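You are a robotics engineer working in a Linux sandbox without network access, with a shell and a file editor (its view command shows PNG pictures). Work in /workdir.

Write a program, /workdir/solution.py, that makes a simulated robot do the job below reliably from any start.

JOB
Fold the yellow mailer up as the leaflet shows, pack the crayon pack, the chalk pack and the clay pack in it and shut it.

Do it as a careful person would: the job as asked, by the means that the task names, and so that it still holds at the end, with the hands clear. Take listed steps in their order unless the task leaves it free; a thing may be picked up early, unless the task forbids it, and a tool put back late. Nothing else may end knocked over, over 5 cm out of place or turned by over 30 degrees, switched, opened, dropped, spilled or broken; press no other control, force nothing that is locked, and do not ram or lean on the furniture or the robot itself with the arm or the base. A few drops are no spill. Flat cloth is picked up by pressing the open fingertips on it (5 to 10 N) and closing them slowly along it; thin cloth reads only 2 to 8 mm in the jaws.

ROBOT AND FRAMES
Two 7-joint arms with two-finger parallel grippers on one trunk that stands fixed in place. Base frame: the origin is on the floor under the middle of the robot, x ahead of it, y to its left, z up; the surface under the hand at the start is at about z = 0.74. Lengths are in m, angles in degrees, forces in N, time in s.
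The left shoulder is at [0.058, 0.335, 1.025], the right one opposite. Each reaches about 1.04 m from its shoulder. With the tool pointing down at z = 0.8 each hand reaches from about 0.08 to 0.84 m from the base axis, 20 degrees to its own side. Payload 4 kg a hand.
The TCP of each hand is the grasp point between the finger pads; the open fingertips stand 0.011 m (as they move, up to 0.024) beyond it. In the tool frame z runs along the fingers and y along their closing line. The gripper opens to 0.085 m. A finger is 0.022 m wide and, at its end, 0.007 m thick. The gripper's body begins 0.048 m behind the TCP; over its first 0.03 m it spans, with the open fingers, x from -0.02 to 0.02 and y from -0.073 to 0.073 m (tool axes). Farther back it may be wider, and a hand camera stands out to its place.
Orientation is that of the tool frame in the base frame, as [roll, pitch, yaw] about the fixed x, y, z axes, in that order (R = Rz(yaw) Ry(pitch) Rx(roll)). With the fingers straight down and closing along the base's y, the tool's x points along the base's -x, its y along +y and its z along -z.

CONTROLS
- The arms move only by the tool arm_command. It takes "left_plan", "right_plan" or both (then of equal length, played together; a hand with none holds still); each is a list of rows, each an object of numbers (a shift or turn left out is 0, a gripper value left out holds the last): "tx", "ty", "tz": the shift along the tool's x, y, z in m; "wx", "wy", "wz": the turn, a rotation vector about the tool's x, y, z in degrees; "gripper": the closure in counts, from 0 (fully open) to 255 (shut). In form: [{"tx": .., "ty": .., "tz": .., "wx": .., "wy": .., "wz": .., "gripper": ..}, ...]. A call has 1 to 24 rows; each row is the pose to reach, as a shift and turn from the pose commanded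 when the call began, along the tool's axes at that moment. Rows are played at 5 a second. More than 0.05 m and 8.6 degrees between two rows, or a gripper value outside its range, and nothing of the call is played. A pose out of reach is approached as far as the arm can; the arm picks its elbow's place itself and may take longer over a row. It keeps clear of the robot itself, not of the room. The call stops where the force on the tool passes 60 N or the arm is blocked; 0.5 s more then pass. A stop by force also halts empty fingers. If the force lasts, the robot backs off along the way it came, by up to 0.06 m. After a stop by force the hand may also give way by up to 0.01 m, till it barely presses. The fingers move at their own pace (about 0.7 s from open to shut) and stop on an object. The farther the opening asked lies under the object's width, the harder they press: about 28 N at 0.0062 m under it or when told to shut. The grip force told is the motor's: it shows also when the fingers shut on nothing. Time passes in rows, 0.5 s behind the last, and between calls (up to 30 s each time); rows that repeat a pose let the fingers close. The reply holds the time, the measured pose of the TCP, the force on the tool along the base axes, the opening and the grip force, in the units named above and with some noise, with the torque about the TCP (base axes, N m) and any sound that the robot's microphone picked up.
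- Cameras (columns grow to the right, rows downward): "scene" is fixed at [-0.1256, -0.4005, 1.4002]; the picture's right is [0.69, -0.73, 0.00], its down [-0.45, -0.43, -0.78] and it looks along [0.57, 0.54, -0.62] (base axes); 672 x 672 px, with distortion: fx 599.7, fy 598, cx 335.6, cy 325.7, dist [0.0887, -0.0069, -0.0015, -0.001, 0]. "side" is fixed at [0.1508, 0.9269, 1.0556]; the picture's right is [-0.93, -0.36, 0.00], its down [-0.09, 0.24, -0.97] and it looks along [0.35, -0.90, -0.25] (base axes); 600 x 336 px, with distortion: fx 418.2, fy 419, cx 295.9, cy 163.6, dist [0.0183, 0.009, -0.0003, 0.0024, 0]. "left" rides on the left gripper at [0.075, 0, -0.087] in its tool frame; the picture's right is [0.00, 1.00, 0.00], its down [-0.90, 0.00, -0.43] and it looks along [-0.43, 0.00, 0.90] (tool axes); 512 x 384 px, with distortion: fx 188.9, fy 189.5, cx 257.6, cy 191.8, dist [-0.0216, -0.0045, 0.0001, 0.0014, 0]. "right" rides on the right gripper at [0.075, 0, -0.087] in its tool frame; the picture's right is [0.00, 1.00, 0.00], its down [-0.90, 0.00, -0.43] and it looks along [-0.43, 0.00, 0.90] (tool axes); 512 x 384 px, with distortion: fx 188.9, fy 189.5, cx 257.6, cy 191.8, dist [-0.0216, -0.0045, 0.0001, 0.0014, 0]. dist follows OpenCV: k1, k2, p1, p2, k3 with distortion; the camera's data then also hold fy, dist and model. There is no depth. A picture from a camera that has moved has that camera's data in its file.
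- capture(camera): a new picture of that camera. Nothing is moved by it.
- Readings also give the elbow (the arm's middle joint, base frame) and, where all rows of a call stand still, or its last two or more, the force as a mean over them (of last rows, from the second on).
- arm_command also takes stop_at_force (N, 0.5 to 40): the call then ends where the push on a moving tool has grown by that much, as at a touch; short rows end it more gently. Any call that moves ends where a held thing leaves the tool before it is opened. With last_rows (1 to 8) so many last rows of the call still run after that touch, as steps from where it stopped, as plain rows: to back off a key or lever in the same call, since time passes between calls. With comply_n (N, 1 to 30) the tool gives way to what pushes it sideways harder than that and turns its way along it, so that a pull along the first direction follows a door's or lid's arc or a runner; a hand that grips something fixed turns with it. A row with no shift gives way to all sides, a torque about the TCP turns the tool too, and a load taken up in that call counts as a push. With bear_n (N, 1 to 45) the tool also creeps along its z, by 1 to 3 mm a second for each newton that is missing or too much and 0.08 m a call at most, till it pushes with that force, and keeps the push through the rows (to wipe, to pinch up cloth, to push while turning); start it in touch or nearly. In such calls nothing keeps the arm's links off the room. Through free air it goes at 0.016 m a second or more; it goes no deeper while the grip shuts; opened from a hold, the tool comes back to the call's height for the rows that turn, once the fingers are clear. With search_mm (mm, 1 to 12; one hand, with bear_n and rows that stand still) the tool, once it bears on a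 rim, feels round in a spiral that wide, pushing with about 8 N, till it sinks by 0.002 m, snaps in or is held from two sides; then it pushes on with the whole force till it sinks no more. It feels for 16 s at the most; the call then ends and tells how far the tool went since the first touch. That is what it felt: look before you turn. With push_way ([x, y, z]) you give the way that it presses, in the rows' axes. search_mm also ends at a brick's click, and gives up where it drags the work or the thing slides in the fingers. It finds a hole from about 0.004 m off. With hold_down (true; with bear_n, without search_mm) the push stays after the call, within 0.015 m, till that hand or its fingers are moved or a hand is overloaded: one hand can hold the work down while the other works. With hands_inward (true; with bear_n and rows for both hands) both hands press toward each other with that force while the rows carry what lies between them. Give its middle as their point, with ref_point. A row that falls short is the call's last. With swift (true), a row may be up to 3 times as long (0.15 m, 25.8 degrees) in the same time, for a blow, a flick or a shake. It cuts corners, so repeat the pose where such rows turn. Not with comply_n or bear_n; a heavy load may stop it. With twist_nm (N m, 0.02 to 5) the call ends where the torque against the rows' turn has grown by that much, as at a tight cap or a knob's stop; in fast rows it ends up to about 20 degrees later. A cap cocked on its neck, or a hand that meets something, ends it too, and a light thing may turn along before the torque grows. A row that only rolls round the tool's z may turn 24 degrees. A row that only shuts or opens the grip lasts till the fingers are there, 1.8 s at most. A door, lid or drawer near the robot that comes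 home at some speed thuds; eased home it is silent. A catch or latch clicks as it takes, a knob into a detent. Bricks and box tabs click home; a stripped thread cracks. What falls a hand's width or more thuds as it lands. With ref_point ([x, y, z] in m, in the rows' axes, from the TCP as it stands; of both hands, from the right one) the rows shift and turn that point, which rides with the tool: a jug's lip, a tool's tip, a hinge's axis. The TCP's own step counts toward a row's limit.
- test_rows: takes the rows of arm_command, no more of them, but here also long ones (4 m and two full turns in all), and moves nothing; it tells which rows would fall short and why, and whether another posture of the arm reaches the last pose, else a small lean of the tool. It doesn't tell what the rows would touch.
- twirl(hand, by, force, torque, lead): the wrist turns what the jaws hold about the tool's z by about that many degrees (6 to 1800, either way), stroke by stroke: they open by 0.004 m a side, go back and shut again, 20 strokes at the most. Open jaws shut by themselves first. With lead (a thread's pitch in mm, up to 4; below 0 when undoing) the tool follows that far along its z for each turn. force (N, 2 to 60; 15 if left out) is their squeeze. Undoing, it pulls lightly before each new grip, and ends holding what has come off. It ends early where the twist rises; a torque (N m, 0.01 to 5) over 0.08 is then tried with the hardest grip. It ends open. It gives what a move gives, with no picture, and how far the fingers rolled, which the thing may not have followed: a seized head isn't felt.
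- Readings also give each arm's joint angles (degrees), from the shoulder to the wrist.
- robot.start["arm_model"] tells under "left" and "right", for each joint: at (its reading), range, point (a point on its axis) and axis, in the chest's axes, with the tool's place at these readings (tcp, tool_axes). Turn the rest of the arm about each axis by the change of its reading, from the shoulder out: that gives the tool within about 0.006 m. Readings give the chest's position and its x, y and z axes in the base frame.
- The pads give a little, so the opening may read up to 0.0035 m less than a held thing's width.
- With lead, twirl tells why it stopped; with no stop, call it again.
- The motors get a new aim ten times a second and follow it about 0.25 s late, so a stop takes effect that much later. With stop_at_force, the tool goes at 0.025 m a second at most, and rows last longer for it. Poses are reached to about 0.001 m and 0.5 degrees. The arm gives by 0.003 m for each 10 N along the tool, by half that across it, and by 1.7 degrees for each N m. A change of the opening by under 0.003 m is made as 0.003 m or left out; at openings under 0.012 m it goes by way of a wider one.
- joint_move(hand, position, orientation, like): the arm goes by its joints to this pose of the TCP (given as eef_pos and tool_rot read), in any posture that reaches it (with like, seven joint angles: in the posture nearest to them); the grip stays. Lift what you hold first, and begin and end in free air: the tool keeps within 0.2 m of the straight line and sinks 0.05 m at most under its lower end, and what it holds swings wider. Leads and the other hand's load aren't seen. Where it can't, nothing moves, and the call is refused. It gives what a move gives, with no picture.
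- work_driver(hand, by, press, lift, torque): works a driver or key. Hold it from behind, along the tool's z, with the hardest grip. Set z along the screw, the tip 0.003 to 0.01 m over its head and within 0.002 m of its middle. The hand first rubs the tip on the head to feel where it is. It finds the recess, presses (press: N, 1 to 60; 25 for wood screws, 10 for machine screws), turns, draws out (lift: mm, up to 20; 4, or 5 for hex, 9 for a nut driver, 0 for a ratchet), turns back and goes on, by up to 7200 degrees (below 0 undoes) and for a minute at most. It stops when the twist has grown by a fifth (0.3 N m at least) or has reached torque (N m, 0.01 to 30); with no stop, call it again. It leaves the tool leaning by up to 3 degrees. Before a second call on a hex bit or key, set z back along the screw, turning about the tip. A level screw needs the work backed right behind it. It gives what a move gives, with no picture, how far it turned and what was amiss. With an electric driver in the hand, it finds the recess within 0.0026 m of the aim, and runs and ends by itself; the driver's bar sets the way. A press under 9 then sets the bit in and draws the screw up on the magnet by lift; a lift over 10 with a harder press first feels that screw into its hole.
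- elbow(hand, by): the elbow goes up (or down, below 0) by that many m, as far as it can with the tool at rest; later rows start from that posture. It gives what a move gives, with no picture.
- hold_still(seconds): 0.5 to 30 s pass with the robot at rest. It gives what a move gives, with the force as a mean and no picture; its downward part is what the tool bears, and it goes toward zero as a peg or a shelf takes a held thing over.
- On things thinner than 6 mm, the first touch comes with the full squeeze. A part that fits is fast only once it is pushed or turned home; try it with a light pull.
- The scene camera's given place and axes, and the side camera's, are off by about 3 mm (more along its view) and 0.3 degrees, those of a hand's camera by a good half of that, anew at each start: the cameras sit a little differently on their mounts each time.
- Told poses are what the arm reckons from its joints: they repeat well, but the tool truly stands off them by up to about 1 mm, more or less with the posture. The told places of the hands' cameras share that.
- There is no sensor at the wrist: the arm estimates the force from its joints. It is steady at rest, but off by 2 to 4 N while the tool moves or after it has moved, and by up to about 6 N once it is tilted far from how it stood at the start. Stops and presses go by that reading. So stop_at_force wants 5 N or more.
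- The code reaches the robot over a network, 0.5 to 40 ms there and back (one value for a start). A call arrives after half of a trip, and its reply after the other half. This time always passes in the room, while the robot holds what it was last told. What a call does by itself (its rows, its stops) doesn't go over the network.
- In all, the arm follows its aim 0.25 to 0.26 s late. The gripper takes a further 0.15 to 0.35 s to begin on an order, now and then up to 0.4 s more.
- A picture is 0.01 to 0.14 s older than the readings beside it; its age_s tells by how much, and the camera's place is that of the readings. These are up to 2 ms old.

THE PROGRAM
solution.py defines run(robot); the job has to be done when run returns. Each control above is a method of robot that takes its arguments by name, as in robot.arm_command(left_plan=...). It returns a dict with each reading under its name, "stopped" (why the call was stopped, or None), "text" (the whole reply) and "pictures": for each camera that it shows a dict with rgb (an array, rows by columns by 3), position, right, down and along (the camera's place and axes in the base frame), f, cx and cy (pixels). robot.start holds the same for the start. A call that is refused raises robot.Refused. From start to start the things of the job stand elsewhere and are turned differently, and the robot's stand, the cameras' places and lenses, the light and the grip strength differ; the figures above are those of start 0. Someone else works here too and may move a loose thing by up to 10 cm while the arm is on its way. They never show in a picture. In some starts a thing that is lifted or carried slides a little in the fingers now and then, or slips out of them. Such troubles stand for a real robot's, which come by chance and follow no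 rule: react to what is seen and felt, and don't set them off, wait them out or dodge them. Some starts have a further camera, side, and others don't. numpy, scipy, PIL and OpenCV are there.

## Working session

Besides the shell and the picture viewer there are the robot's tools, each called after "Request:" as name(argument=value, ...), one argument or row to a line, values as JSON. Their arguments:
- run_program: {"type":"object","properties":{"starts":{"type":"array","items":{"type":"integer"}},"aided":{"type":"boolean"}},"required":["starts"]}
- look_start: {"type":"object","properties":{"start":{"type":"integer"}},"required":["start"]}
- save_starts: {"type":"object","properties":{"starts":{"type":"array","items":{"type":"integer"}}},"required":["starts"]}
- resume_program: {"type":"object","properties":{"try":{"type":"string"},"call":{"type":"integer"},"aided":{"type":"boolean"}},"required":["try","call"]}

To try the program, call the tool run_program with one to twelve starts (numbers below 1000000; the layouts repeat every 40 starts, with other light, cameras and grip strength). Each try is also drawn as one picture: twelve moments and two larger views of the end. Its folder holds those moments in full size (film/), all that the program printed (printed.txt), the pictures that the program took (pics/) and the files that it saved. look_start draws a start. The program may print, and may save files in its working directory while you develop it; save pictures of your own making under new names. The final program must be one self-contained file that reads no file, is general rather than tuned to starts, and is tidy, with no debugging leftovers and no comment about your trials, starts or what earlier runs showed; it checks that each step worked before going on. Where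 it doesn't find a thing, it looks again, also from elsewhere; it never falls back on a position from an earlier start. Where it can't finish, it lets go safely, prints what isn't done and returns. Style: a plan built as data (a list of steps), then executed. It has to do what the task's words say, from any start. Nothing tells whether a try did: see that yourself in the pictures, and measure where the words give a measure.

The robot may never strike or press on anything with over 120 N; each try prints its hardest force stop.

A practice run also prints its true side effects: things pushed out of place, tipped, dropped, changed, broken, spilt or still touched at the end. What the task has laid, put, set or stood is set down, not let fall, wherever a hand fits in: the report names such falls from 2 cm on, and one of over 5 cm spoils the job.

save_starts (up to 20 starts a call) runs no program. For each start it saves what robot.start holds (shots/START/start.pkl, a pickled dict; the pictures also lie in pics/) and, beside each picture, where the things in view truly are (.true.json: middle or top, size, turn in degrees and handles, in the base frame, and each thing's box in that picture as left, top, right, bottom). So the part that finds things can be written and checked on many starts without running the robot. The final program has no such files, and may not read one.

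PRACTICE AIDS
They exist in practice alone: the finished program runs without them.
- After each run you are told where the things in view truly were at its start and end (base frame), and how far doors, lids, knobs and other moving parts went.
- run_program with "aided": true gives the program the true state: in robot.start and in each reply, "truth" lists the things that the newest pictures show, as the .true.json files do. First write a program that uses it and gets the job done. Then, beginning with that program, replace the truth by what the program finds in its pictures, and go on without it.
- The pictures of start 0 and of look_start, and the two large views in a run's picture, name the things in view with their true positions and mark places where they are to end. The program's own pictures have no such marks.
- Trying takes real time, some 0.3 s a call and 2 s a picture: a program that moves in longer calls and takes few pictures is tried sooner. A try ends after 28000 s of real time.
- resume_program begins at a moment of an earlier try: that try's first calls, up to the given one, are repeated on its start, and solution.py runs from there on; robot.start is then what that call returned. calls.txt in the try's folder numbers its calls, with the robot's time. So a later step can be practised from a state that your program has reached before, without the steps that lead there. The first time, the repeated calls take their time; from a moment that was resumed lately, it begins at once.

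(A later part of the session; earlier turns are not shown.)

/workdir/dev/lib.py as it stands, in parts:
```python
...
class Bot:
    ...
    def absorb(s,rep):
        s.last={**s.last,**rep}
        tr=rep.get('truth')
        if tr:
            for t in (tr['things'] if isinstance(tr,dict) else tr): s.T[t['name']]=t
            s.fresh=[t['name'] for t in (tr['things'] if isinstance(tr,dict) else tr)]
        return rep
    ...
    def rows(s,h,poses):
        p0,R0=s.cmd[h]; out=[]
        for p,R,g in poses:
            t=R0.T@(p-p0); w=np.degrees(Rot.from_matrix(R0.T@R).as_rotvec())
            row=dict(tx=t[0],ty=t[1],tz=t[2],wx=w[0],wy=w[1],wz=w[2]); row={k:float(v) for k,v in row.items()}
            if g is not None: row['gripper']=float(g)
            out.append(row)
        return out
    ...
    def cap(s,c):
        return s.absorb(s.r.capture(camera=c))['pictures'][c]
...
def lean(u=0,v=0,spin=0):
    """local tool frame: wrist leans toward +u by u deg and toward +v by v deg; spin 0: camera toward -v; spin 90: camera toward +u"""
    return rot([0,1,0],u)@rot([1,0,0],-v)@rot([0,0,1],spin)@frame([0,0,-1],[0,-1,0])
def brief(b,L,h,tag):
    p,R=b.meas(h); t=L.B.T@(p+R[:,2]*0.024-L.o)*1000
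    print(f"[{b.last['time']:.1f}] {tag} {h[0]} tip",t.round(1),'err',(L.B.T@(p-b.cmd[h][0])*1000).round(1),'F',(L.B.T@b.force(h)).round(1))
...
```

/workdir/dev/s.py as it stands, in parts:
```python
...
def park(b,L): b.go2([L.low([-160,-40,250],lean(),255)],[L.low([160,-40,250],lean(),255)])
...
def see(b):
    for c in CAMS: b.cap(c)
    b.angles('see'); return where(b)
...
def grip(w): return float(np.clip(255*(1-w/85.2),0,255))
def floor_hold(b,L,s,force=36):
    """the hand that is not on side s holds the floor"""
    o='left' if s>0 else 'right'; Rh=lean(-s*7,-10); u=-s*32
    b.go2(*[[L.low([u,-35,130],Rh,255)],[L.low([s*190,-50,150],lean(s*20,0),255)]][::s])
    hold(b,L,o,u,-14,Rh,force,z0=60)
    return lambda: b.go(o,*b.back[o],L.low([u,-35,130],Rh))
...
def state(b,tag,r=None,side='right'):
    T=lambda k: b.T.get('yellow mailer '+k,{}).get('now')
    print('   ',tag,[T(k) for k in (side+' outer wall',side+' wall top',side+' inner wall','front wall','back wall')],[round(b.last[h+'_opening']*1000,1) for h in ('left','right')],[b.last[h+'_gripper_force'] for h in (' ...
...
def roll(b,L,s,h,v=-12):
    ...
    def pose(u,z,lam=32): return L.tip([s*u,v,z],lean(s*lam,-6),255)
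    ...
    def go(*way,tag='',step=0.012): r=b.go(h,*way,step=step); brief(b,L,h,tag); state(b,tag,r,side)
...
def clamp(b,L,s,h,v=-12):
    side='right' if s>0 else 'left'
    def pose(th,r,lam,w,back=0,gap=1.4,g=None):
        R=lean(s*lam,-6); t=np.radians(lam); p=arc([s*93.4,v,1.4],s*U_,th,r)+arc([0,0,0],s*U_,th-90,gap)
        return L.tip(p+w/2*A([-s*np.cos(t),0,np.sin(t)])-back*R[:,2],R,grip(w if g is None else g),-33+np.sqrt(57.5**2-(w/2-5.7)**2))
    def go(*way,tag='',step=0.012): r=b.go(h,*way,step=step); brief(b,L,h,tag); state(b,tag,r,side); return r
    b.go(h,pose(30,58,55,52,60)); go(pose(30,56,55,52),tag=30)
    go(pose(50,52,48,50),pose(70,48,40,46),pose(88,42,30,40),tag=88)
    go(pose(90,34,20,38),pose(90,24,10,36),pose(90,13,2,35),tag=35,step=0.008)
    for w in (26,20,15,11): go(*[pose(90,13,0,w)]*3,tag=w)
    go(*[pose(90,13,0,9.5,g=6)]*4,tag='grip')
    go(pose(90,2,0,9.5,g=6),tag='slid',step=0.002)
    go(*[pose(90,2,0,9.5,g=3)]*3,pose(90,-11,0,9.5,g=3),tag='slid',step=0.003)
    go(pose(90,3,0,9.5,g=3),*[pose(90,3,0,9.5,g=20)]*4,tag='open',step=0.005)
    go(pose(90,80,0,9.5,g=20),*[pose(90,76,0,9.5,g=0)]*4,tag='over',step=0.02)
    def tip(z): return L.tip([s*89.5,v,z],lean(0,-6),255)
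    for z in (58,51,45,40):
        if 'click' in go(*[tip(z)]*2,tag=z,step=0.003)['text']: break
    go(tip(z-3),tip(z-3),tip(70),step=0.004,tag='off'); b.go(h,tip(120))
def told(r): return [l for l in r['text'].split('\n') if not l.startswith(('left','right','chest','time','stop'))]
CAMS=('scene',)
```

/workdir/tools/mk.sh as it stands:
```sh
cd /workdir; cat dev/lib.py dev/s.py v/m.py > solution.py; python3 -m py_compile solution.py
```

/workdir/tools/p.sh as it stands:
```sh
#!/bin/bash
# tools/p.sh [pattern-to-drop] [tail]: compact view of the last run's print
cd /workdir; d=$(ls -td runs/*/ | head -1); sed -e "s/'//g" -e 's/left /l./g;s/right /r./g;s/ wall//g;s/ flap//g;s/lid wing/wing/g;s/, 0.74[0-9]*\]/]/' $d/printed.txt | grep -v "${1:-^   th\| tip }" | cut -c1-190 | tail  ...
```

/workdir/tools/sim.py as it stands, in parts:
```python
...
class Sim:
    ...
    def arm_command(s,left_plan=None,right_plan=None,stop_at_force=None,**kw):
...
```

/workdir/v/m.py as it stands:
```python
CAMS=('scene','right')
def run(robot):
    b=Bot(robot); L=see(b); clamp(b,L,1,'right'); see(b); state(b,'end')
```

Request:
resume_program(
  try="049_start34",
  call=212,
  aided=true,
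)

```text
start 34: the program ran to its end; ended at 323 s after 25 calls; force stops 0; side effects: kit box left front ear is still touched; kit box left back ear is still touched; picture: runs/050_start34/film.png
truly, at the start (base frame, m): yellow mailer middle [0.352, 0.158, 0.741], turned -92.0 degrees; crayon pack middle [0.34, -0.212, 0.753], turned -85.0 degrees; yellow mailer inside top [0.356, 0.158, 0.743], turned -92.0 degrees; chalk pack middle [0.42, -0.211, 0.753], turned -94.0 degrees; clay pack middle [0.5, -0.21, 0.753], turned -86.0 degrees; yellow mailer lid middle [0.507, 0.152, 0.741], turned to -0.0 degrees (shut 90.0, open 0.0); yellow mailer tuck flap middle [0.58, 0.149, 0.741], turned to -0.0 degrees (shut 90.0, open 0.0); yellow mailer left lid wing middle [0.511, 0.255, 0.741], turned to 0.0 degrees (shut 90.0, open 0.0); yellow mailer back wall middle [0.43, 0.155, 0.741], turned to -0.0 degrees (shut 90.0, open 0.0); yellow mailer right lid wing middle [0.503, 0.049, 0.741], turned to 0.0 degrees (shut 90.0, open 0.0); yellow mailer left back ear middle [0.433, 0.266, 0.741], turned to 0.0 degrees (shut 90.0, open 0.0); art goods tray middle [0.42, -0.211, 0.747], turned -89.0 degrees; mailer leaflet middle [0.758, 0.158, 0.873], turned -86.0 degrees; yellow mailer right back ear middle [0.425, 0.044, 0.741], turned to 0.0 degrees (shut 90.0, open 0.0); green plug middle [0.527, -0.377, 0.746], turned -90.0 degrees; yellow mailer left outer wall middle [0.356, 0.281, 0.741], turned to -0.0 degrees (shut 90.0, open 0.0)
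truly, at the end (base frame, m): yellow mailer middle [0.428, 0.221, 0.742], turned -95.0 degrees; crayon pack middle [0.34, -0.212, 0.753], turned -85.0 degrees; yellow mailer inside top [0.432, 0.221, 0.743], turned -95.0 degrees; chalk pack middle [0.42, -0.211, 0.753], turned -94.0 degrees; clay pack middle [0.5, -0.21, 0.753], turned -86.0 degrees; yellow mailer left front ear middle [0.407, 0.313, 0.77], turned to 90.0 degrees (shut 90.0, open 0.0); yellow mailer left back ear middle [0.463, 0.309, 0.77], turned to 90.1 degrees (shut 90.0, open 0.0); yellow mailer left outer wall middle [0.438, 0.344, 0.742], turned to 0.9 degrees (shut 90.0, open 0.0); yellow mailer left wall top middle [0.44, 0.377, 0.743], turned to 0.7 degrees (shut 90.0, open 0.0); yellow mailer right lid wing middle [0.47, 0.114, 0.848], turned to 1.4 degrees (shut 90.0, open 0.0); yellow mailer right wall top middle [0.42, 0.131, 0.8], turned to 94.2 degrees (shut 90.0, open 0.0); yellow mailer left lid wing middle [0.487, 0.32, 0.848], turned to 0.1 degrees (shut 90.0, open 0.0); yellow mailer left inner wall middle [0.443, 0.407, 0.752], turned to 18.2 degrees (shut 90.0, open 0.0); yellow mailer front wall middle [0.378, 0.225, 0.771], turned to 88.6 degrees (shut 90.0, open 0.0); yellow mailer back wall middle [0.477, 0.217, 0.771], turned to 88.6 degrees (shut 90.0, open 0.0); yellow mailer right inner wall middle [0.421, 0.135, 0.771], turned to 85.1 degrees (shut 90.0, open 0.0)
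truly, parts that move: yellow mailer lid turns from 90 (shut) to 0 (open) degrees: -0 at the start, -0 to 13.9 on the way, 0.4 at the end; yellow mailer tuck flap turns from 90 (shut) to 0 (open) degrees: -0 at the start, -0 to 44 on the way, 19.3 at the end; yellow mailer left lid wing turns from 90 (shut) to 0 (open) degrees: 0 at the start, 0 to 0.1 on the way, 0.1 at the end; yellow mailer back wall turns from 90 (shut) to 0 (open) degrees: -0 at the start, -0 to 145.4 on the way, 88.6 at the end; yellow mailer right lid wing turns from 90 (shut) to 0 (open) degrees: 0 at the start, 0 to 2.2 on the way, 1.4 at the end; yellow mailer left back ear turns from 90 (shut) to 0 (open) degrees: 0 at the start, -17.7 to 172 on the way, 90.1 at the end; yellow mailer right back ear turns from 90 (shut) to 0 (open) degrees: 0 at the start, -17.7 to 172 on the way, 89.4 at the end; yellow mailer left outer wall turns from 90 (shut) to 0 (open) degrees: -0 at the start, -0.1 to 0.9 on the way, 0.9 at the end
3] [38.2, 0.2]
[295.0] 35 r tip [ 77.4 -11.8  15.6] err [0.1 0.1 1.4] F [-0.4 -0.3  1. ]
    35 [89.4, 98.7, 51.0, 87.8, 87.4] [3.2, 34.7] [37.9, 1.5]
[296.1] 26 r tip [ 81.8 -11.5  14.8] err [0.1 0.4 0.4] F [ 0.6 -0.2  0.1]
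    26 [89.1, 98.3, 61.7, 88.0, 87.4] [3.2, 25.9] [37.9, 1.3]
STOP stopped in row 3 (right hand): the held thing left the tool; the commanded pose is now the measured one
STOP stopped in row 1 (right hand): the held thing left the tool; the commanded pose is now the measured one
[300.4] 20 r tip [ 85.1 -11.8  14.8] err [0.4 0.2 0.1] F [ 1.3 -1.6  0.7]
    20 [88.9, 83.2, 83.8, 88.5, 87.4] [2.8, 20.3] [37.9, 2.5]
[302.3] 15 r tip [ 87.6 -12.3  15.3] err [ 0.4 -0.2  0.5] F [1.6 0.5 1.6]
    15 [89.2, 74.6, 97.4, 88.5, 87.4] [3.2, 16.1] [37.7, 6.0]
[303.5] 11 r tip [ 89.4 -12.9  15.2] err [ 0.2 -0.9  0.3] F [ 0.6 -0.9  0.5]
    11 [89.7, 70.5, 107.0, 88.5, 87.4] [3.2, 11.5] [37.6, 3.1]
[305.2] grip r tip [ 90.4 -12.3  15.2] err [ 0.4 -0.3  0.3] F [ 0.4 -1.6  0.2]
    grip [89.9, 70.7, 109.5, 88.5, 87.4] [3.2, 9.1] [37.9, 17.0]
[306.9] slid r tip [ 90.4 -12.5  14.2] err [ 0.3 -0.5 10.3] F [ 5.4 -3.6 17.6]
    slid [89.9, 80.2, 100.2, 88.5, 87.4] [3.2, 9.1] [37.7, 17.7] heard: click
[309.1] slid r tip [ 90.  -11.5   8.6] err [-0.   0.3 17.6] F [ 8.8 -4.1 29.4]
    slid [90.0, 82.3, 98.1, 88.5, 87.4] [2.8, 9.1] [37.8, 25.5]
[311.2] open r tip [ 90.2 -12.6   5. ] err [ 0.3 -0.6  0.1] F [ 1.3 -0.8  1.2]
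    open [89.5, 83.1, 96.1, 88.5, 87.4] [2.8, 20.3] [37.9, 0.1]
[313.3] over r tip [ 90.8 -12.6  77.6] err [ 0.7 -0.4 -0.3] F [-0.8 -0.4 -0.4]
    over [89.5, 83.1, 96.1, 88.5, 87.4] [2.8, 0.0] [37.7, 31.4]
[315.5] 58 r tip [ 89.7 -12.7  63. ] err [ 0.2 -0.6  5. ] F [ 3.2 -1.4  9. ]
    58 [90.4, 83.6, 95.7, 88.5, 87.4] [2.8, 0.0] [38.2, 32.7]
[316.8] 51 r tip [ 89.5 -12.5  62.1] err [ 0.1 -0.4 11.1] F [ 5.3 -2.2 19.2]
    51 [90.4, 94.0, 85.3, 88.5, 87.4] [2.8, 0.0] [37.8, 32.8]
[317.9] 45 r tip [ 89.4 -12.5  62. ] err [-0.  -0.4 17. ] F [ 8.7 -3.6 28.9]
    45 [90.5, 94.1, 85.2, 88.5, 87.4] [3.2, 0.0] [37.8, 33.5]
[319.1] 40 r tip [ 89.3 -12.5  61.9] err [-0.1 -0.4 21.9] F [11.3 -4.2 37.3]
    40 [90.5, 94.1, 85.2, 88.5, 87.4] [3.2, 0.0] [37.9, 32.9]
[321.8] off r tip [ 90.6 -12.6  69.9] err [ 1.1 -0.5 -0.1] F [-0.1 -0.7 -1.2]
    off [89.5, 94.2, 85.1, 88.5, 87.4] [2.8, 0.0] [37.7, 31.4]
[322.9] see [0.428, 0.221, 0.742] -95.0 0 {'right inner wall': 85.1, 'right wall top': 94.2}
    end [89.5, 94.2, 85.1, 88.6, 88.6] [2.8, 0.0] [37.4, 31.4]
```

```bash
cd /workdir
python3 - <<'E'
s=open('dev/s.py').read()
a=s.index("    go(pose(90,2,0,9.5,g=6),tag='slid'"); z=s.index("def told(r)")
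new='''    z=1; r=go(pose(90,z,0,9.5,g=6),tag='slid',step=0.003)
    if 'click' not in r['text']: z=-11; go(*[pose(90,1,0,9.5,g=3)]*3,pose(90,z,0,9.5,g=3),tag='slid',step=0.003)
    go(pose(90,11,0,9.5,g=6),*[pose(90,11,0,9.5,g=20)]*4,tag='open',step=0.005)
    go(pose(90,80,0,9.5,g=20),*[pose(90,76,0,9.5,g=0)]*4,tag='over',step=0.02)
    def tip(z): return L.tip([s*89.5,v,z],lean(0,-6),255)
    go(tip(64),*[tip(49)]*2,tag='press',step=0.005)
    go(tip(70),step=0.006,tag='off'); b.go(h,tip(120))
'''
open('dev/s.py','w').write(s[:a]+new+s[z:])
open('v/m.py','w').write('''CAMS=('scene','left')
def run(robot):
    b=Bot(robot); L=see(b)
    p,R=b.cmd['left']; b.go('left',(p+[0,0,0.001],R),*[(p+[0,0,0.001],R,grip(20))]*5,(p+[0,0,0.1],R))
    free=floor_hold(b,L,-1); L=see(b); roll(b,L,-1,'left'); L=see(b); clamp(b,L,-1,'left'); free(); see(b); state(b,'end',side='left'); park(b,L); b.cap('right'); see(b)
''')
E
bash tools/mk.sh; tail -3 runs/050_start34/calls.txt
```

```text
235 322.9 s arm_command
236 322.9 s capture
237 323.0 s capture
```

Request:
resume_program(
  try="050_start34",
  call=237,
  aided=true,
)

```text
start 34: the program crashed; ended at 380 s after 37 calls; force stops 0; side effects: none; picture: runs/051_start34/film.png
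truly, at the start (base frame, m): yellow mailer middle [0.352, 0.158, 0.741], turned -92.0 degrees; crayon pack middle [0.34, -0.212, 0.753], turned -85.0 degrees; yellow mailer inside top [0.356, 0.158, 0.743], turned -92.0 degrees; chalk pack middle [0.42, -0.211, 0.753], turned -94.0 degrees; clay pack middle [0.5, -0.21, 0.753], turned -86.0 degrees; yellow mailer lid middle [0.507, 0.152, 0.741], turned to -0.0 degrees (shut 90.0, open 0.0); yellow mailer tuck flap middle [0.58, 0.149, 0.741], turned to -0.0 degrees (shut 90.0, open 0.0); yellow mailer left lid wing middle [0.511, 0.255, 0.741], turned to 0.0 degrees (shut 90.0, open 0.0); yellow mailer back wall middle [0.43, 0.155, 0.741], turned to -0.0 degrees (shut 90.0, open 0.0); yellow mailer right lid wing middle [0.503, 0.049, 0.741], turned to 0.0 degrees (shut 90.0, open 0.0); yellow mailer left back ear middle [0.433, 0.266, 0.741], turned to 0.0 degrees (shut 90.0, open 0.0); art goods tray middle [0.42, -0.211, 0.747], turned -89.0 degrees; mailer leaflet middle [0.758, 0.158, 0.873], turned -86.0 degrees; yellow mailer right back ear middle [0.425, 0.044, 0.741], turned to 0.0 degrees (shut 90.0, open 0.0); green plug middle [0.527, -0.377, 0.746], turned -90.0 degrees; yellow mailer left outer wall middle [0.356, 0.281, 0.741], turned to -0.0 degrees (shut 90.0, open 0.0)
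truly, at the end (base frame, m): yellow mailer middle [0.427, 0.223, 0.742], turned -95.0 degrees; crayon pack middle [0.34, -0.212, 0.753], turned -85.0 degrees; yellow mailer inside top [0.431, 0.222, 0.743], turned -95.0 degrees; chalk pack middle [0.42, -0.211, 0.753], turned -94.0 degrees; clay pack middle [0.5, -0.21, 0.753], turned -86.0 degrees; yellow mailer left lid wing middle [0.485, 0.322, 0.848], turned to 0.1 degrees (shut 90.0, open 0.0); yellow mailer left wall top middle [0.434, 0.313, 0.8], turned to 94.4 degrees (shut 90.0, open 0.0); yellow mailer tuck flap middle [0.468, 0.22, 0.92], turned to 19.2 degrees (shut 90.0, open 0.0); yellow mailer left inner wall middle [0.434, 0.309, 0.771], turned to 84.9 degrees (shut 90.0, open 0.0); yellow mailer left outer wall middle [0.435, 0.316, 0.771], turned to 89.5 degrees (shut 90.0, open 0.0); yellow mailer lid middle [0.477, 0.219, 0.848], turned to 0.4 degrees (shut 90.0, open 0.0); yellow mailer left front ear middle [0.406, 0.315, 0.77], turned to 89.4 degrees (shut 90.0, open 0.0); yellow mailer left back ear middle [0.462, 0.31, 0.77], turned to 89.4 degrees (shut 90.0, open 0.0); yellow mailer right lid wing middle [0.468, 0.116, 0.848], turned to 1.4 degrees (shut 90.0, open 0.0); yellow mailer right wall top middle [0.42, 0.133, 0.8], turned to 94.8 degrees (shut 90.0, open 0.0); yellow mailer front wall middle [0.378, 0.227, 0.771], turned to 89.4 degrees (shut 90.0, open 0.0)
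truly, parts that move: yellow mailer lid turns from 90 (shut) to 0 (open) degrees: -0 at the start, -0 to 0.4 on the way, 0.4 at the end; yellow mailer tuck flap turns from 90 (shut) to 0 (open) degrees: -0 at the start, -0 to 19.2 on the way, 19.2 at the end; yellow mailer left lid wing turns from 90 (shut) to 0 (open) degrees: 0 at the start, 0 to 0.1 on the way, 0.1 at the end; yellow mailer back wall turns from 90 (shut) to 0 (open) degrees: -0 at the start, -0 to 89.4 on the way, 89.4 at the end; yellow mailer right lid wing turns from 90 (shut) to 0 (open) degrees: 0 at the start, 0 to 1.5 on the way, 1.4 at the end; yellow mailer left back ear turns from 90 (shut) to 0 (open) degrees: 0 at the start, 0 to 90.4 on the way, 89.4 at the end; yellow mailer right back ear turns from 90 (shut) to 0 (open) degrees: 0 at the start, 0 to 91.3 on the way, 89.4 at the end; yellow mailer left outer wall turns from 90 (shut) to 0 (open) degrees: -0 at the start, -0 to 90.4 on the way, 89.5 at the end
 0.4] F [ 0.9 -1.5  0.4]
    grip [89.6, 81.7, 98.7, 89.2, 89.2] [9.5, 0.0] [11.9, 31.4]
[366.4] slid l tip [-89.7 -11.6   9.8] err [0.4 0.3 6.9] F [-1.2 -2.2 15. ]
    slid [89.9, 82.7, 97.7, 89.3, 89.3] [9.1, 0.0] [13.9, 31.3]
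[368.7] slid l tip [-89.6 -10.9   4.6] err [ 0.4  0.9 13.6] F [-1.5 -3.6 29.7]
    slid [90.0, 85.0, 95.5, 89.4, 89.3] [9.1, 0.0] [24.9, 31.2]
[371.3] open l tip [-90.1 -12.8  13.6] err [-0.1 -0.6  0.7] F [-0.9 -1.5 -0.2]
    open [89.5, 85.5, 93.8, 89.4, 89.4] [19.6, 0.0] [0.1, 31.2]
[373.4] over l tip [-90.7 -12.7  79.2] err [-0.7 -0.6  1.3] F [-0.3 -0.8 -1.9]
    over [89.5, 85.5, 93.8, 89.4, 89.4] [0.0, 0.0] [33.9, 31.7]
[375.4] press l tip [-88.5 -12.7  62. ] err [ 1.1 -0.5 13. ] F [-2.2 -5.9 28.7]
    press [90.3, 94.3, 85.0, 89.4, 89.4] [0.0, 0.0] [33.3, 31.1]
[376.7] off l tip [-89.3 -13.   71. ] err [ 0.2 -0.9  1. ] F [-0.4  0.2 -0.5]
    off [89.5, 94.4, 84.9, 89.4, 89.4] [0.0, 0.0] [34.0, 31.7]
Traceback (most recent call last):
  File "solution.py", line 300, in run
    free=floor_hold(b,L,-1); L=see(b); roll(b,L,-1,'left'); L=see(b); clamp(b,L,-1,'left'); free(); see(b); state(b,'end',side='left'); park(b,L); b.cap('right'); see(b)
                                                                                            ~~~~^^
  File "solution.py", line 234, in <lambda>
    return lambda: b.go(o,*b.back[o],L.low([u,-35,130],Rh))
                   ~~~~^^^^^^^^^^^^^^^^^^^^^^^^^^^^^^^^^^^^
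  File "solution.py", line 62, in go
    def go(s,h,*way,step=0.04,turn=8.,**kw): return s.play({h:s.dense(h,way,step,turn)},**kw)
                                                    ~~~~~~^^^^^^^^^^^^^^^^^^^^^^^^^^^^^^^^^^^
  File "solution.py", line 44, in play
    raise RuntimeError('short '+h+' '+' | '.join(l for l in rep['text'].split('\n') if not l.startswith(('left_e','right_e','chest','left_ft','right_ft'))))
RuntimeError: short right time: 379.7 | left_tool_rot: [180.0, 5.9, 175.1] | left_opening: 0.0 | left_gripper_force: 35.2 | left_joint angles: [-49.4, 53.0, -89.9, 120.2, 62.5, 69.4, 117.7] | right_tool_rot: [172.2, 10.4, 173.5] | right_opening: 0.0 | right_gripper_force: 31.2 | right_joint angles: [30.8, 60.2, -73.6, 73.7, 69.0, 79.8, 74.1] | right joints allow a turn about the tool's z of: [320.0, -100.0]
```

```bash
cd /workdir; tools/p.sh '^   th' 60 | head -44; tail -8 runs/051_start34/calls.txt
```

```text
    in [5.9, 14.1, 50.2, 88.6, 88.6] [0.0, 0.0] [34.4, 32.7]
[338.2] 90 l tip [-82.7 -12.1  76.3] err [-1.1 -0.2  0.9] F [-5.3  0.8  1.3]
    90 [90.4, 13.3, 42.2, 88.6, 88.6] [0.0, 0.0] [34.7, 32.9]
[340.1] down l tip [-73.3 -11.7  59.2] err [0.6 0.2 3.2] F [-3.   0.   6.6]
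    down [90.4, 91.7, 30.4, 88.6, 88.6] [0.0, 0.0] [34.4, 33.0]
[342.3] 60 l tip [-100.7  -12.5   61.5] err [ 1.4 -0.4  4.8] F [-1.4 -2.2 10.4]
    60 [60.7, 84.3, 28.4, 88.6, 88.6] [0.0, 0.0] [34.3, 33.3]
[343.4] 48 l tip [-112.5  -12.5   56.2] err [-0.8 -0.4  6.7] F [-5.6 -3.9 14.1]
    48 [47.7, 97.2, 18.3, 88.6, 88.6] [0.0, 0.0] [34.3, 32.8]
[344.5] 38 l tip [-121.9  -12.4   48.3] err [-4.  -0.2  6.9] F [-8.6 -4.5 16. ]
    38 [35.3, 110.0, 9.7, 89.1, 88.6] [0.0, 0.0] [32.8, 33.1]
[347.7] off l tip [-170.6  -12.3  110.4] err [-0.6 -0.2  0.4] F [-0.4  0.4 -0.3]
    off [35.3, 54.9, 23.5, 89.1, 89.1] [0.0, 0.0] [34.5, 32.8]
[347.7] see [0.428, 0.221] -95.0 0 {l.wall top: 54.9, l.inner: 23.5}
[350.6] 30 l tip [-125.2  -12.    47.5] err [-0.2 -0.3 -0.2] F [-2.1  0.9  1. ]
    30 [43.3, 67.3, 25.8, 89.1, 89.1] [52.5, 0.0] [0.1, 33.1]
[353.1] 88 l tip [-79.4 -11.9  51.7] err [-1.1 -0.  -0.5] F [-2.  -0.8  2.1]
    88 [85.1, 71.7, 26.6, 89.1, 89.1] [40.3, 0.0] [0.5, 33.4]
[354.9] 35 l tip [-77.8 -12.4  13.5] err [-0.5 -0.6 -0.8] F [-0.1 -0.2  0. ]
    35 [88.8, 98.2, 52.9, 89.1, 89.1] [36.4, 0.0] [0.7, 32.6]
[356.0] 26 l tip [-81.6 -12.   13.4] err [ 0.2 -0.  -1. ] F [ 2.2 -0.7  0.1]
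    26 [89.0, 98.3, 62.0, 89.1, 89.1] [26.9, 0.0] [1.9, 32.3]
[357.1] 20 l tip [-83.4 -12.   14.3] err [ 1.2  0.1 -0.4] F [ 3.9 -0.5  2.1]
    20 [88.9, 87.1, 77.8, 89.1, 89.1] [22.0, 0.0] [7.4, 32.4]
STOP stopped in row 3 (l.hand): the held thing l.the tool; the commanded pose is now the measured one
[360.8] 15 l tip [-86.9 -12.5  14.9] err [ 0.4 -0.4  0.1] F [ 0.5 -1.1  0.1]
    15 [89.6, 80.5, 98.7, 89.2, 89.2] [14.7, 0.0] [0.0, 31.2]
[362.1] 11 l tip [-89.1 -12.4  14.9] err [ 0.2 -0.3  0. ] F [ 0.5 -1.8  1.1]
    11 [89.6, 80.5, 98.7, 89.2, 89.2] [10.9, 0.0] [0.2, 31.8]
[364.6] grip l tip [-89.6 -12.9  15.3] err [ 0.4 -0.8  0.4] F [ 0.9 -1.5  0.4]
    grip [89.6, 81.7, 98.7, 89.2, 89.2] [9.5, 0.0] [11.9, 31.4]
[366.4] slid l tip [-89.7 -11.6   9.8] err [0.4 0.3 6.9] F [-1.2 -2.2 15. ]
    slid [89.9, 82.7, 97.7, 89.3, 89.3] [9.1, 0.0] [13.9, 31.3]
[368.7] slid l tip [-89.6 -10.9   4.6] err [ 0.4  0.9 13.6] F [-1.5 -3.6 29.7]
    slid [90.0, 85.0, 95.5, 89.4, 89.3] [9.1, 0.0] [24.9, 31.2]
[371.3] open l tip [-90.1 -12.8  13.6] err [-0.1 -0.6  0.7] F [-0.9 -1.5 -0.2]
    open [89.5, 85.5, 93.8, 89.4, 89.4] [19.6, 0.0] [0.1, 31.2]
[373.4] over l tip [-90.7 -12.7  79.2] err [-0.7 -0.6  1.3] F [-0.3 -0.8 -1.9]
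    over [89.5, 85.5, 93.8, 89.4, 89.4] [0.0, 0.0] [33.9, 31.7]
[375.4] press l tip [-88.5 -12.7  62. ] err [ 1.1 -0.5 13. ] F [-2.2 -5.9 28.7]
    press [90.3, 94.3, 85.0, 89.4, 89.4] [0.0, 0.0] [33.3, 31.1]
[376.7] off l tip [-89.3 -13.   71. ] err [ 0.2 -0.9  1. ] F [-0.4  0.2 -0.5]
    off [89.5, 94.4, 84.9, 89.4, 89.4] [0.0, 0.0] [34.0, 31.7]
Traceback (most recent call last):
267 366.4 s arm_command
268 368.7 s arm_command
269 371.3 s arm_command
270 373.4 s arm_command
271 375.4 s arm_command
272 376.7 s arm_command
273 377.8 s arm_command
274 379.7 s arm_command
```

View /workdir/runs/051_start34/film.png

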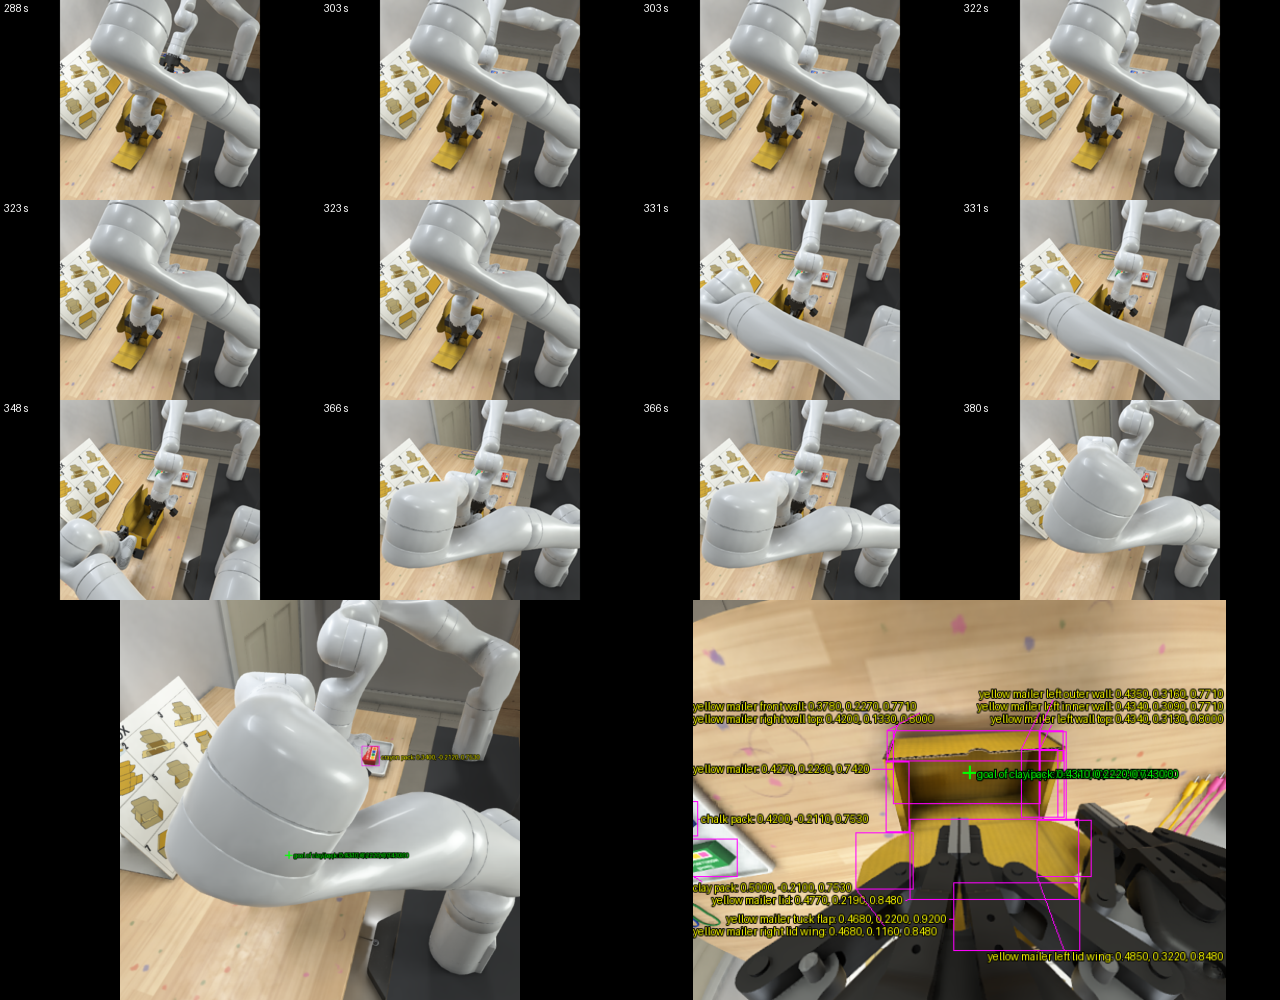

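```bash
cd /workdir
cat > v/m.py <<'E'
CAMS=('scene','left')
def run(robot):
    b=Bot(robot); L=see(b)
    for h in ('left','right'): brief(b,L,h,'start')
    p,R=b.cmd['right']
    for dz in (0.004,0.012,0.025,0.06,0.1,0.125):
        r=robot.arm_command(right_plan=b.rows('right',[(p+[0,0,dz],R,None)]*2)); b.absorb(r); b.cmd['right']=(p+[0,0,dz],R); brief(b,L,'right',dz); brief(b,L,'left',dz)
E
bash tools/mk.sh
```

```text
(no output)
```

Request:
resume_program(
  try="051_start34",
  call=273,
  aided=true,
)

```text
start 34: the program ran to its end; ended at 383 s after 8 calls; force stops 0; side effects: none; picture: runs/052_start34/film.png
truly, at the start (base frame, m): yellow mailer middle [0.352, 0.158, 0.741], turned -92.0 degrees; crayon pack middle [0.34, -0.212, 0.753], turned -85.0 degrees; yellow mailer inside top [0.356, 0.158, 0.743], turned -92.0 degrees; chalk pack middle [0.42, -0.211, 0.753], turned -94.0 degrees; clay pack middle [0.5, -0.21, 0.753], turned -86.0 degrees; yellow mailer lid middle [0.507, 0.152, 0.741], turned to -0.0 degrees (shut 90.0, open 0.0); yellow mailer tuck flap middle [0.58, 0.149, 0.741], turned to -0.0 degrees (shut 90.0, open 0.0); yellow mailer left lid wing middle [0.511, 0.255, 0.741], turned to 0.0 degrees (shut 90.0, open 0.0); yellow mailer back wall middle [0.43, 0.155, 0.741], turned to -0.0 degrees (shut 90.0, open 0.0); yellow mailer right lid wing middle [0.503, 0.049, 0.741], turned to 0.0 degrees (shut 90.0, open 0.0); yellow mailer left back ear middle [0.433, 0.266, 0.741], turned to 0.0 degrees (shut 90.0, open 0.0); art goods tray middle [0.42, -0.211, 0.747], turned -89.0 degrees; mailer leaflet middle [0.758, 0.158, 0.873], turned -86.0 degrees; yellow mailer right back ear middle [0.425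, 0.044, 0.741], turned to 0.0 degrees (shut 90.0, open 0.0); green plug middle [0.527, -0.377, 0.746], turned -90.0 degrees; yellow mailer left outer wall middle [0.356, 0.281, 0.741], turned to -0.0 degrees (shut 90.0, open 0.0)
truly, at the end (base frame, m): yellow mailer middle [0.427, 0.223, 0.742], turned -95.0 degrees; crayon pack middle [0.34, -0.212, 0.753], turned -85.0 degrees; yellow mailer inside top [0.431, 0.223, 0.743], turned -95.0 degrees; chalk pack middle [0.42, -0.211, 0.753], turned -94.0 degrees; clay pack middle [0.5, -0.21, 0.753], turned -86.0 degrees; yellow mailer left lid wing middle [0.485, 0.322, 0.848], turned to 0.1 degrees (shut 90.0, open 0.0); yellow mailer tuck flap middle [0.468, 0.22, 0.92], turned to 19.2 degrees (shut 90.0, open 0.0); yellow mailer left wall top middle [0.434, 0.313, 0.8], turned to 94.4 degrees (shut 90.0, open 0.0); yellow mailer lid middle [0.477, 0.219, 0.848], turned to 0.4 degrees (shut 90.0, open 0.0); yellow mailer right lid wing middle [0.468, 0.116, 0.848], turned to 1.4 degrees (shut 90.0, open 0.0); yellow mailer right wall top middle [0.42, 0.133, 0.8], turned to 94.8 degrees (shut 90.0, open 0.0); yellow mailer left inner wall middle [0.434, 0.309, 0.771], turned to 84.9 degrees (shut 90.0, open 0.0); yellow mailer left outer wall middle [0.435, 0.316, 0.771], turned to 89.5 degrees (shut 90.0, open 0.0); yellow mailer left front ear middle [0.406, 0.315, 0.77], turned to 89.4 degrees (shut 90.0, open 0.0); yellow mailer left back ear middle [0.462, 0.31, 0.77], turned to 89.4 degrees (shut 90.0, open 0.0); yellow mailer front wall middle [0.378, 0.227, 0.771], turned to 89.4 degrees (shut 90.0, open 0.0)
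truly, parts that move: yellow mailer lid turns from 90 (shut) to 0 (open) degrees: -0 at the start, -0 to 0.4 on the way, 0.4 at the end; yellow mailer tuck flap turns from 90 (shut) to 0 (open) degrees: -0 at the start, -0 to 19.2 on the way, 19.2 at the end; yellow mailer left lid wing turns from 90 (shut) to 0 (open) degrees: 0 at the start, 0 to 0.1 on the way, 0.1 at the end; yellow mailer back wall turns from 90 (shut) to 0 (open) degrees: -0 at the start, -0 to 89.4 on the way, 89.4 at the end; yellow mailer right lid wing turns from 90 (shut) to 0 (open) degrees: 0 at the start, 0 to 1.4 on the way, 1.4 at the end; yellow mailer left back ear turns from 90 (shut) to 0 (open) degrees: 0 at the start, 0 to 90.1 on the way, 89.4 at the end; yellow mailer right back ear turns from 90 (shut) to 0 (open) degrees: 0 at the start, 0 to 89.4 on the way, 89.4 at the end; yellow mailer left outer wall turns from 90 (shut) to 0 (open) degrees: -0 at the start, -0 to 90.4 on the way, 89.5 at the end
[377.8] see [0.427, 0.223, 0.741] -95.0 0 {'front wall': 89.4, 'right inner wall': 84.8, 'right outer wall': 89.5, 'right wall top': 94.8, 'back wall': 89.4, 'left wall top': 94.4, 'tuck flap': 19.2, 'left inner wall': 84.9, 'left outer wall': 89.5}
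[377.8] start l tip [-88.1 -12.  120.9] err [0. 0. 0.] F [-1.4  0.4 -1.3]
[377.8] start r tip [ 33.7 -13.3   5.1] err [0. 0. 0.] F [ 0.3 -0.9  3.1]
[378.8] 0.004 r tip [ 33.9 -13.3   8.2] err [ 0.3  0.  -0.9] F [ 1.2 -0.7  0.8]
[378.8] 0.004 l tip [-87.8 -12.  120.7] err [ 0.3  0.  -0.2] F [-1.3  0.5 -1.3]
[379.7] 0.012 r tip [ 33.8 -13.2  15.9] err [ 0.2  0.1 -1.2] F [-1.1  0.2  0.9]
[379.7] 0.012 l tip [-87.8 -12.  120.7] err [ 0.3  0.  -0.2] F [-1.3  0.4 -1.3]
[380.7] 0.025 r tip [ 33.7 -13.5  29.6] err [ 0.  -0.2 -0.5] F [ 0.9 -1.1  0. ]
[380.7] 0.025 l tip [-87.9 -12.  120.7] err [ 0.2  0.  -0.2] F [-1.3  0.4 -1.3]
[381.6] 0.06 r tip [ 33.5 -13.   64.4] err [-0.1  0.3 -0.7] F [ 0.7 -1.   1.7]
[381.6] 0.06 l tip [-87.8 -12.  120.7] err [ 0.3  0.  -0.2] F [-1.2  0.3 -1.3]
[382.5] 0.1 r tip [ 33.7 -13.  104.7] err [ 0.1  0.3 -0.4] F [-0.4 -1.2 -0.1]
[382.5] 0.1 l tip [-87.8 -12.  120.7] err [ 0.3  0.  -0.2] F [-1.5  0.1 -1.1]
[383.5] 0.125 r tip [ 33.7 -13.3 128.9] err [ 0.1  0.  -1.2] F [-0.2 -0.  -0.4]
[383.5] 0.125 l tip [-87.9 -12.  120.7] err [ 0.2  0.  -0.2] F [-1.4 -0.2 -1.3]
```

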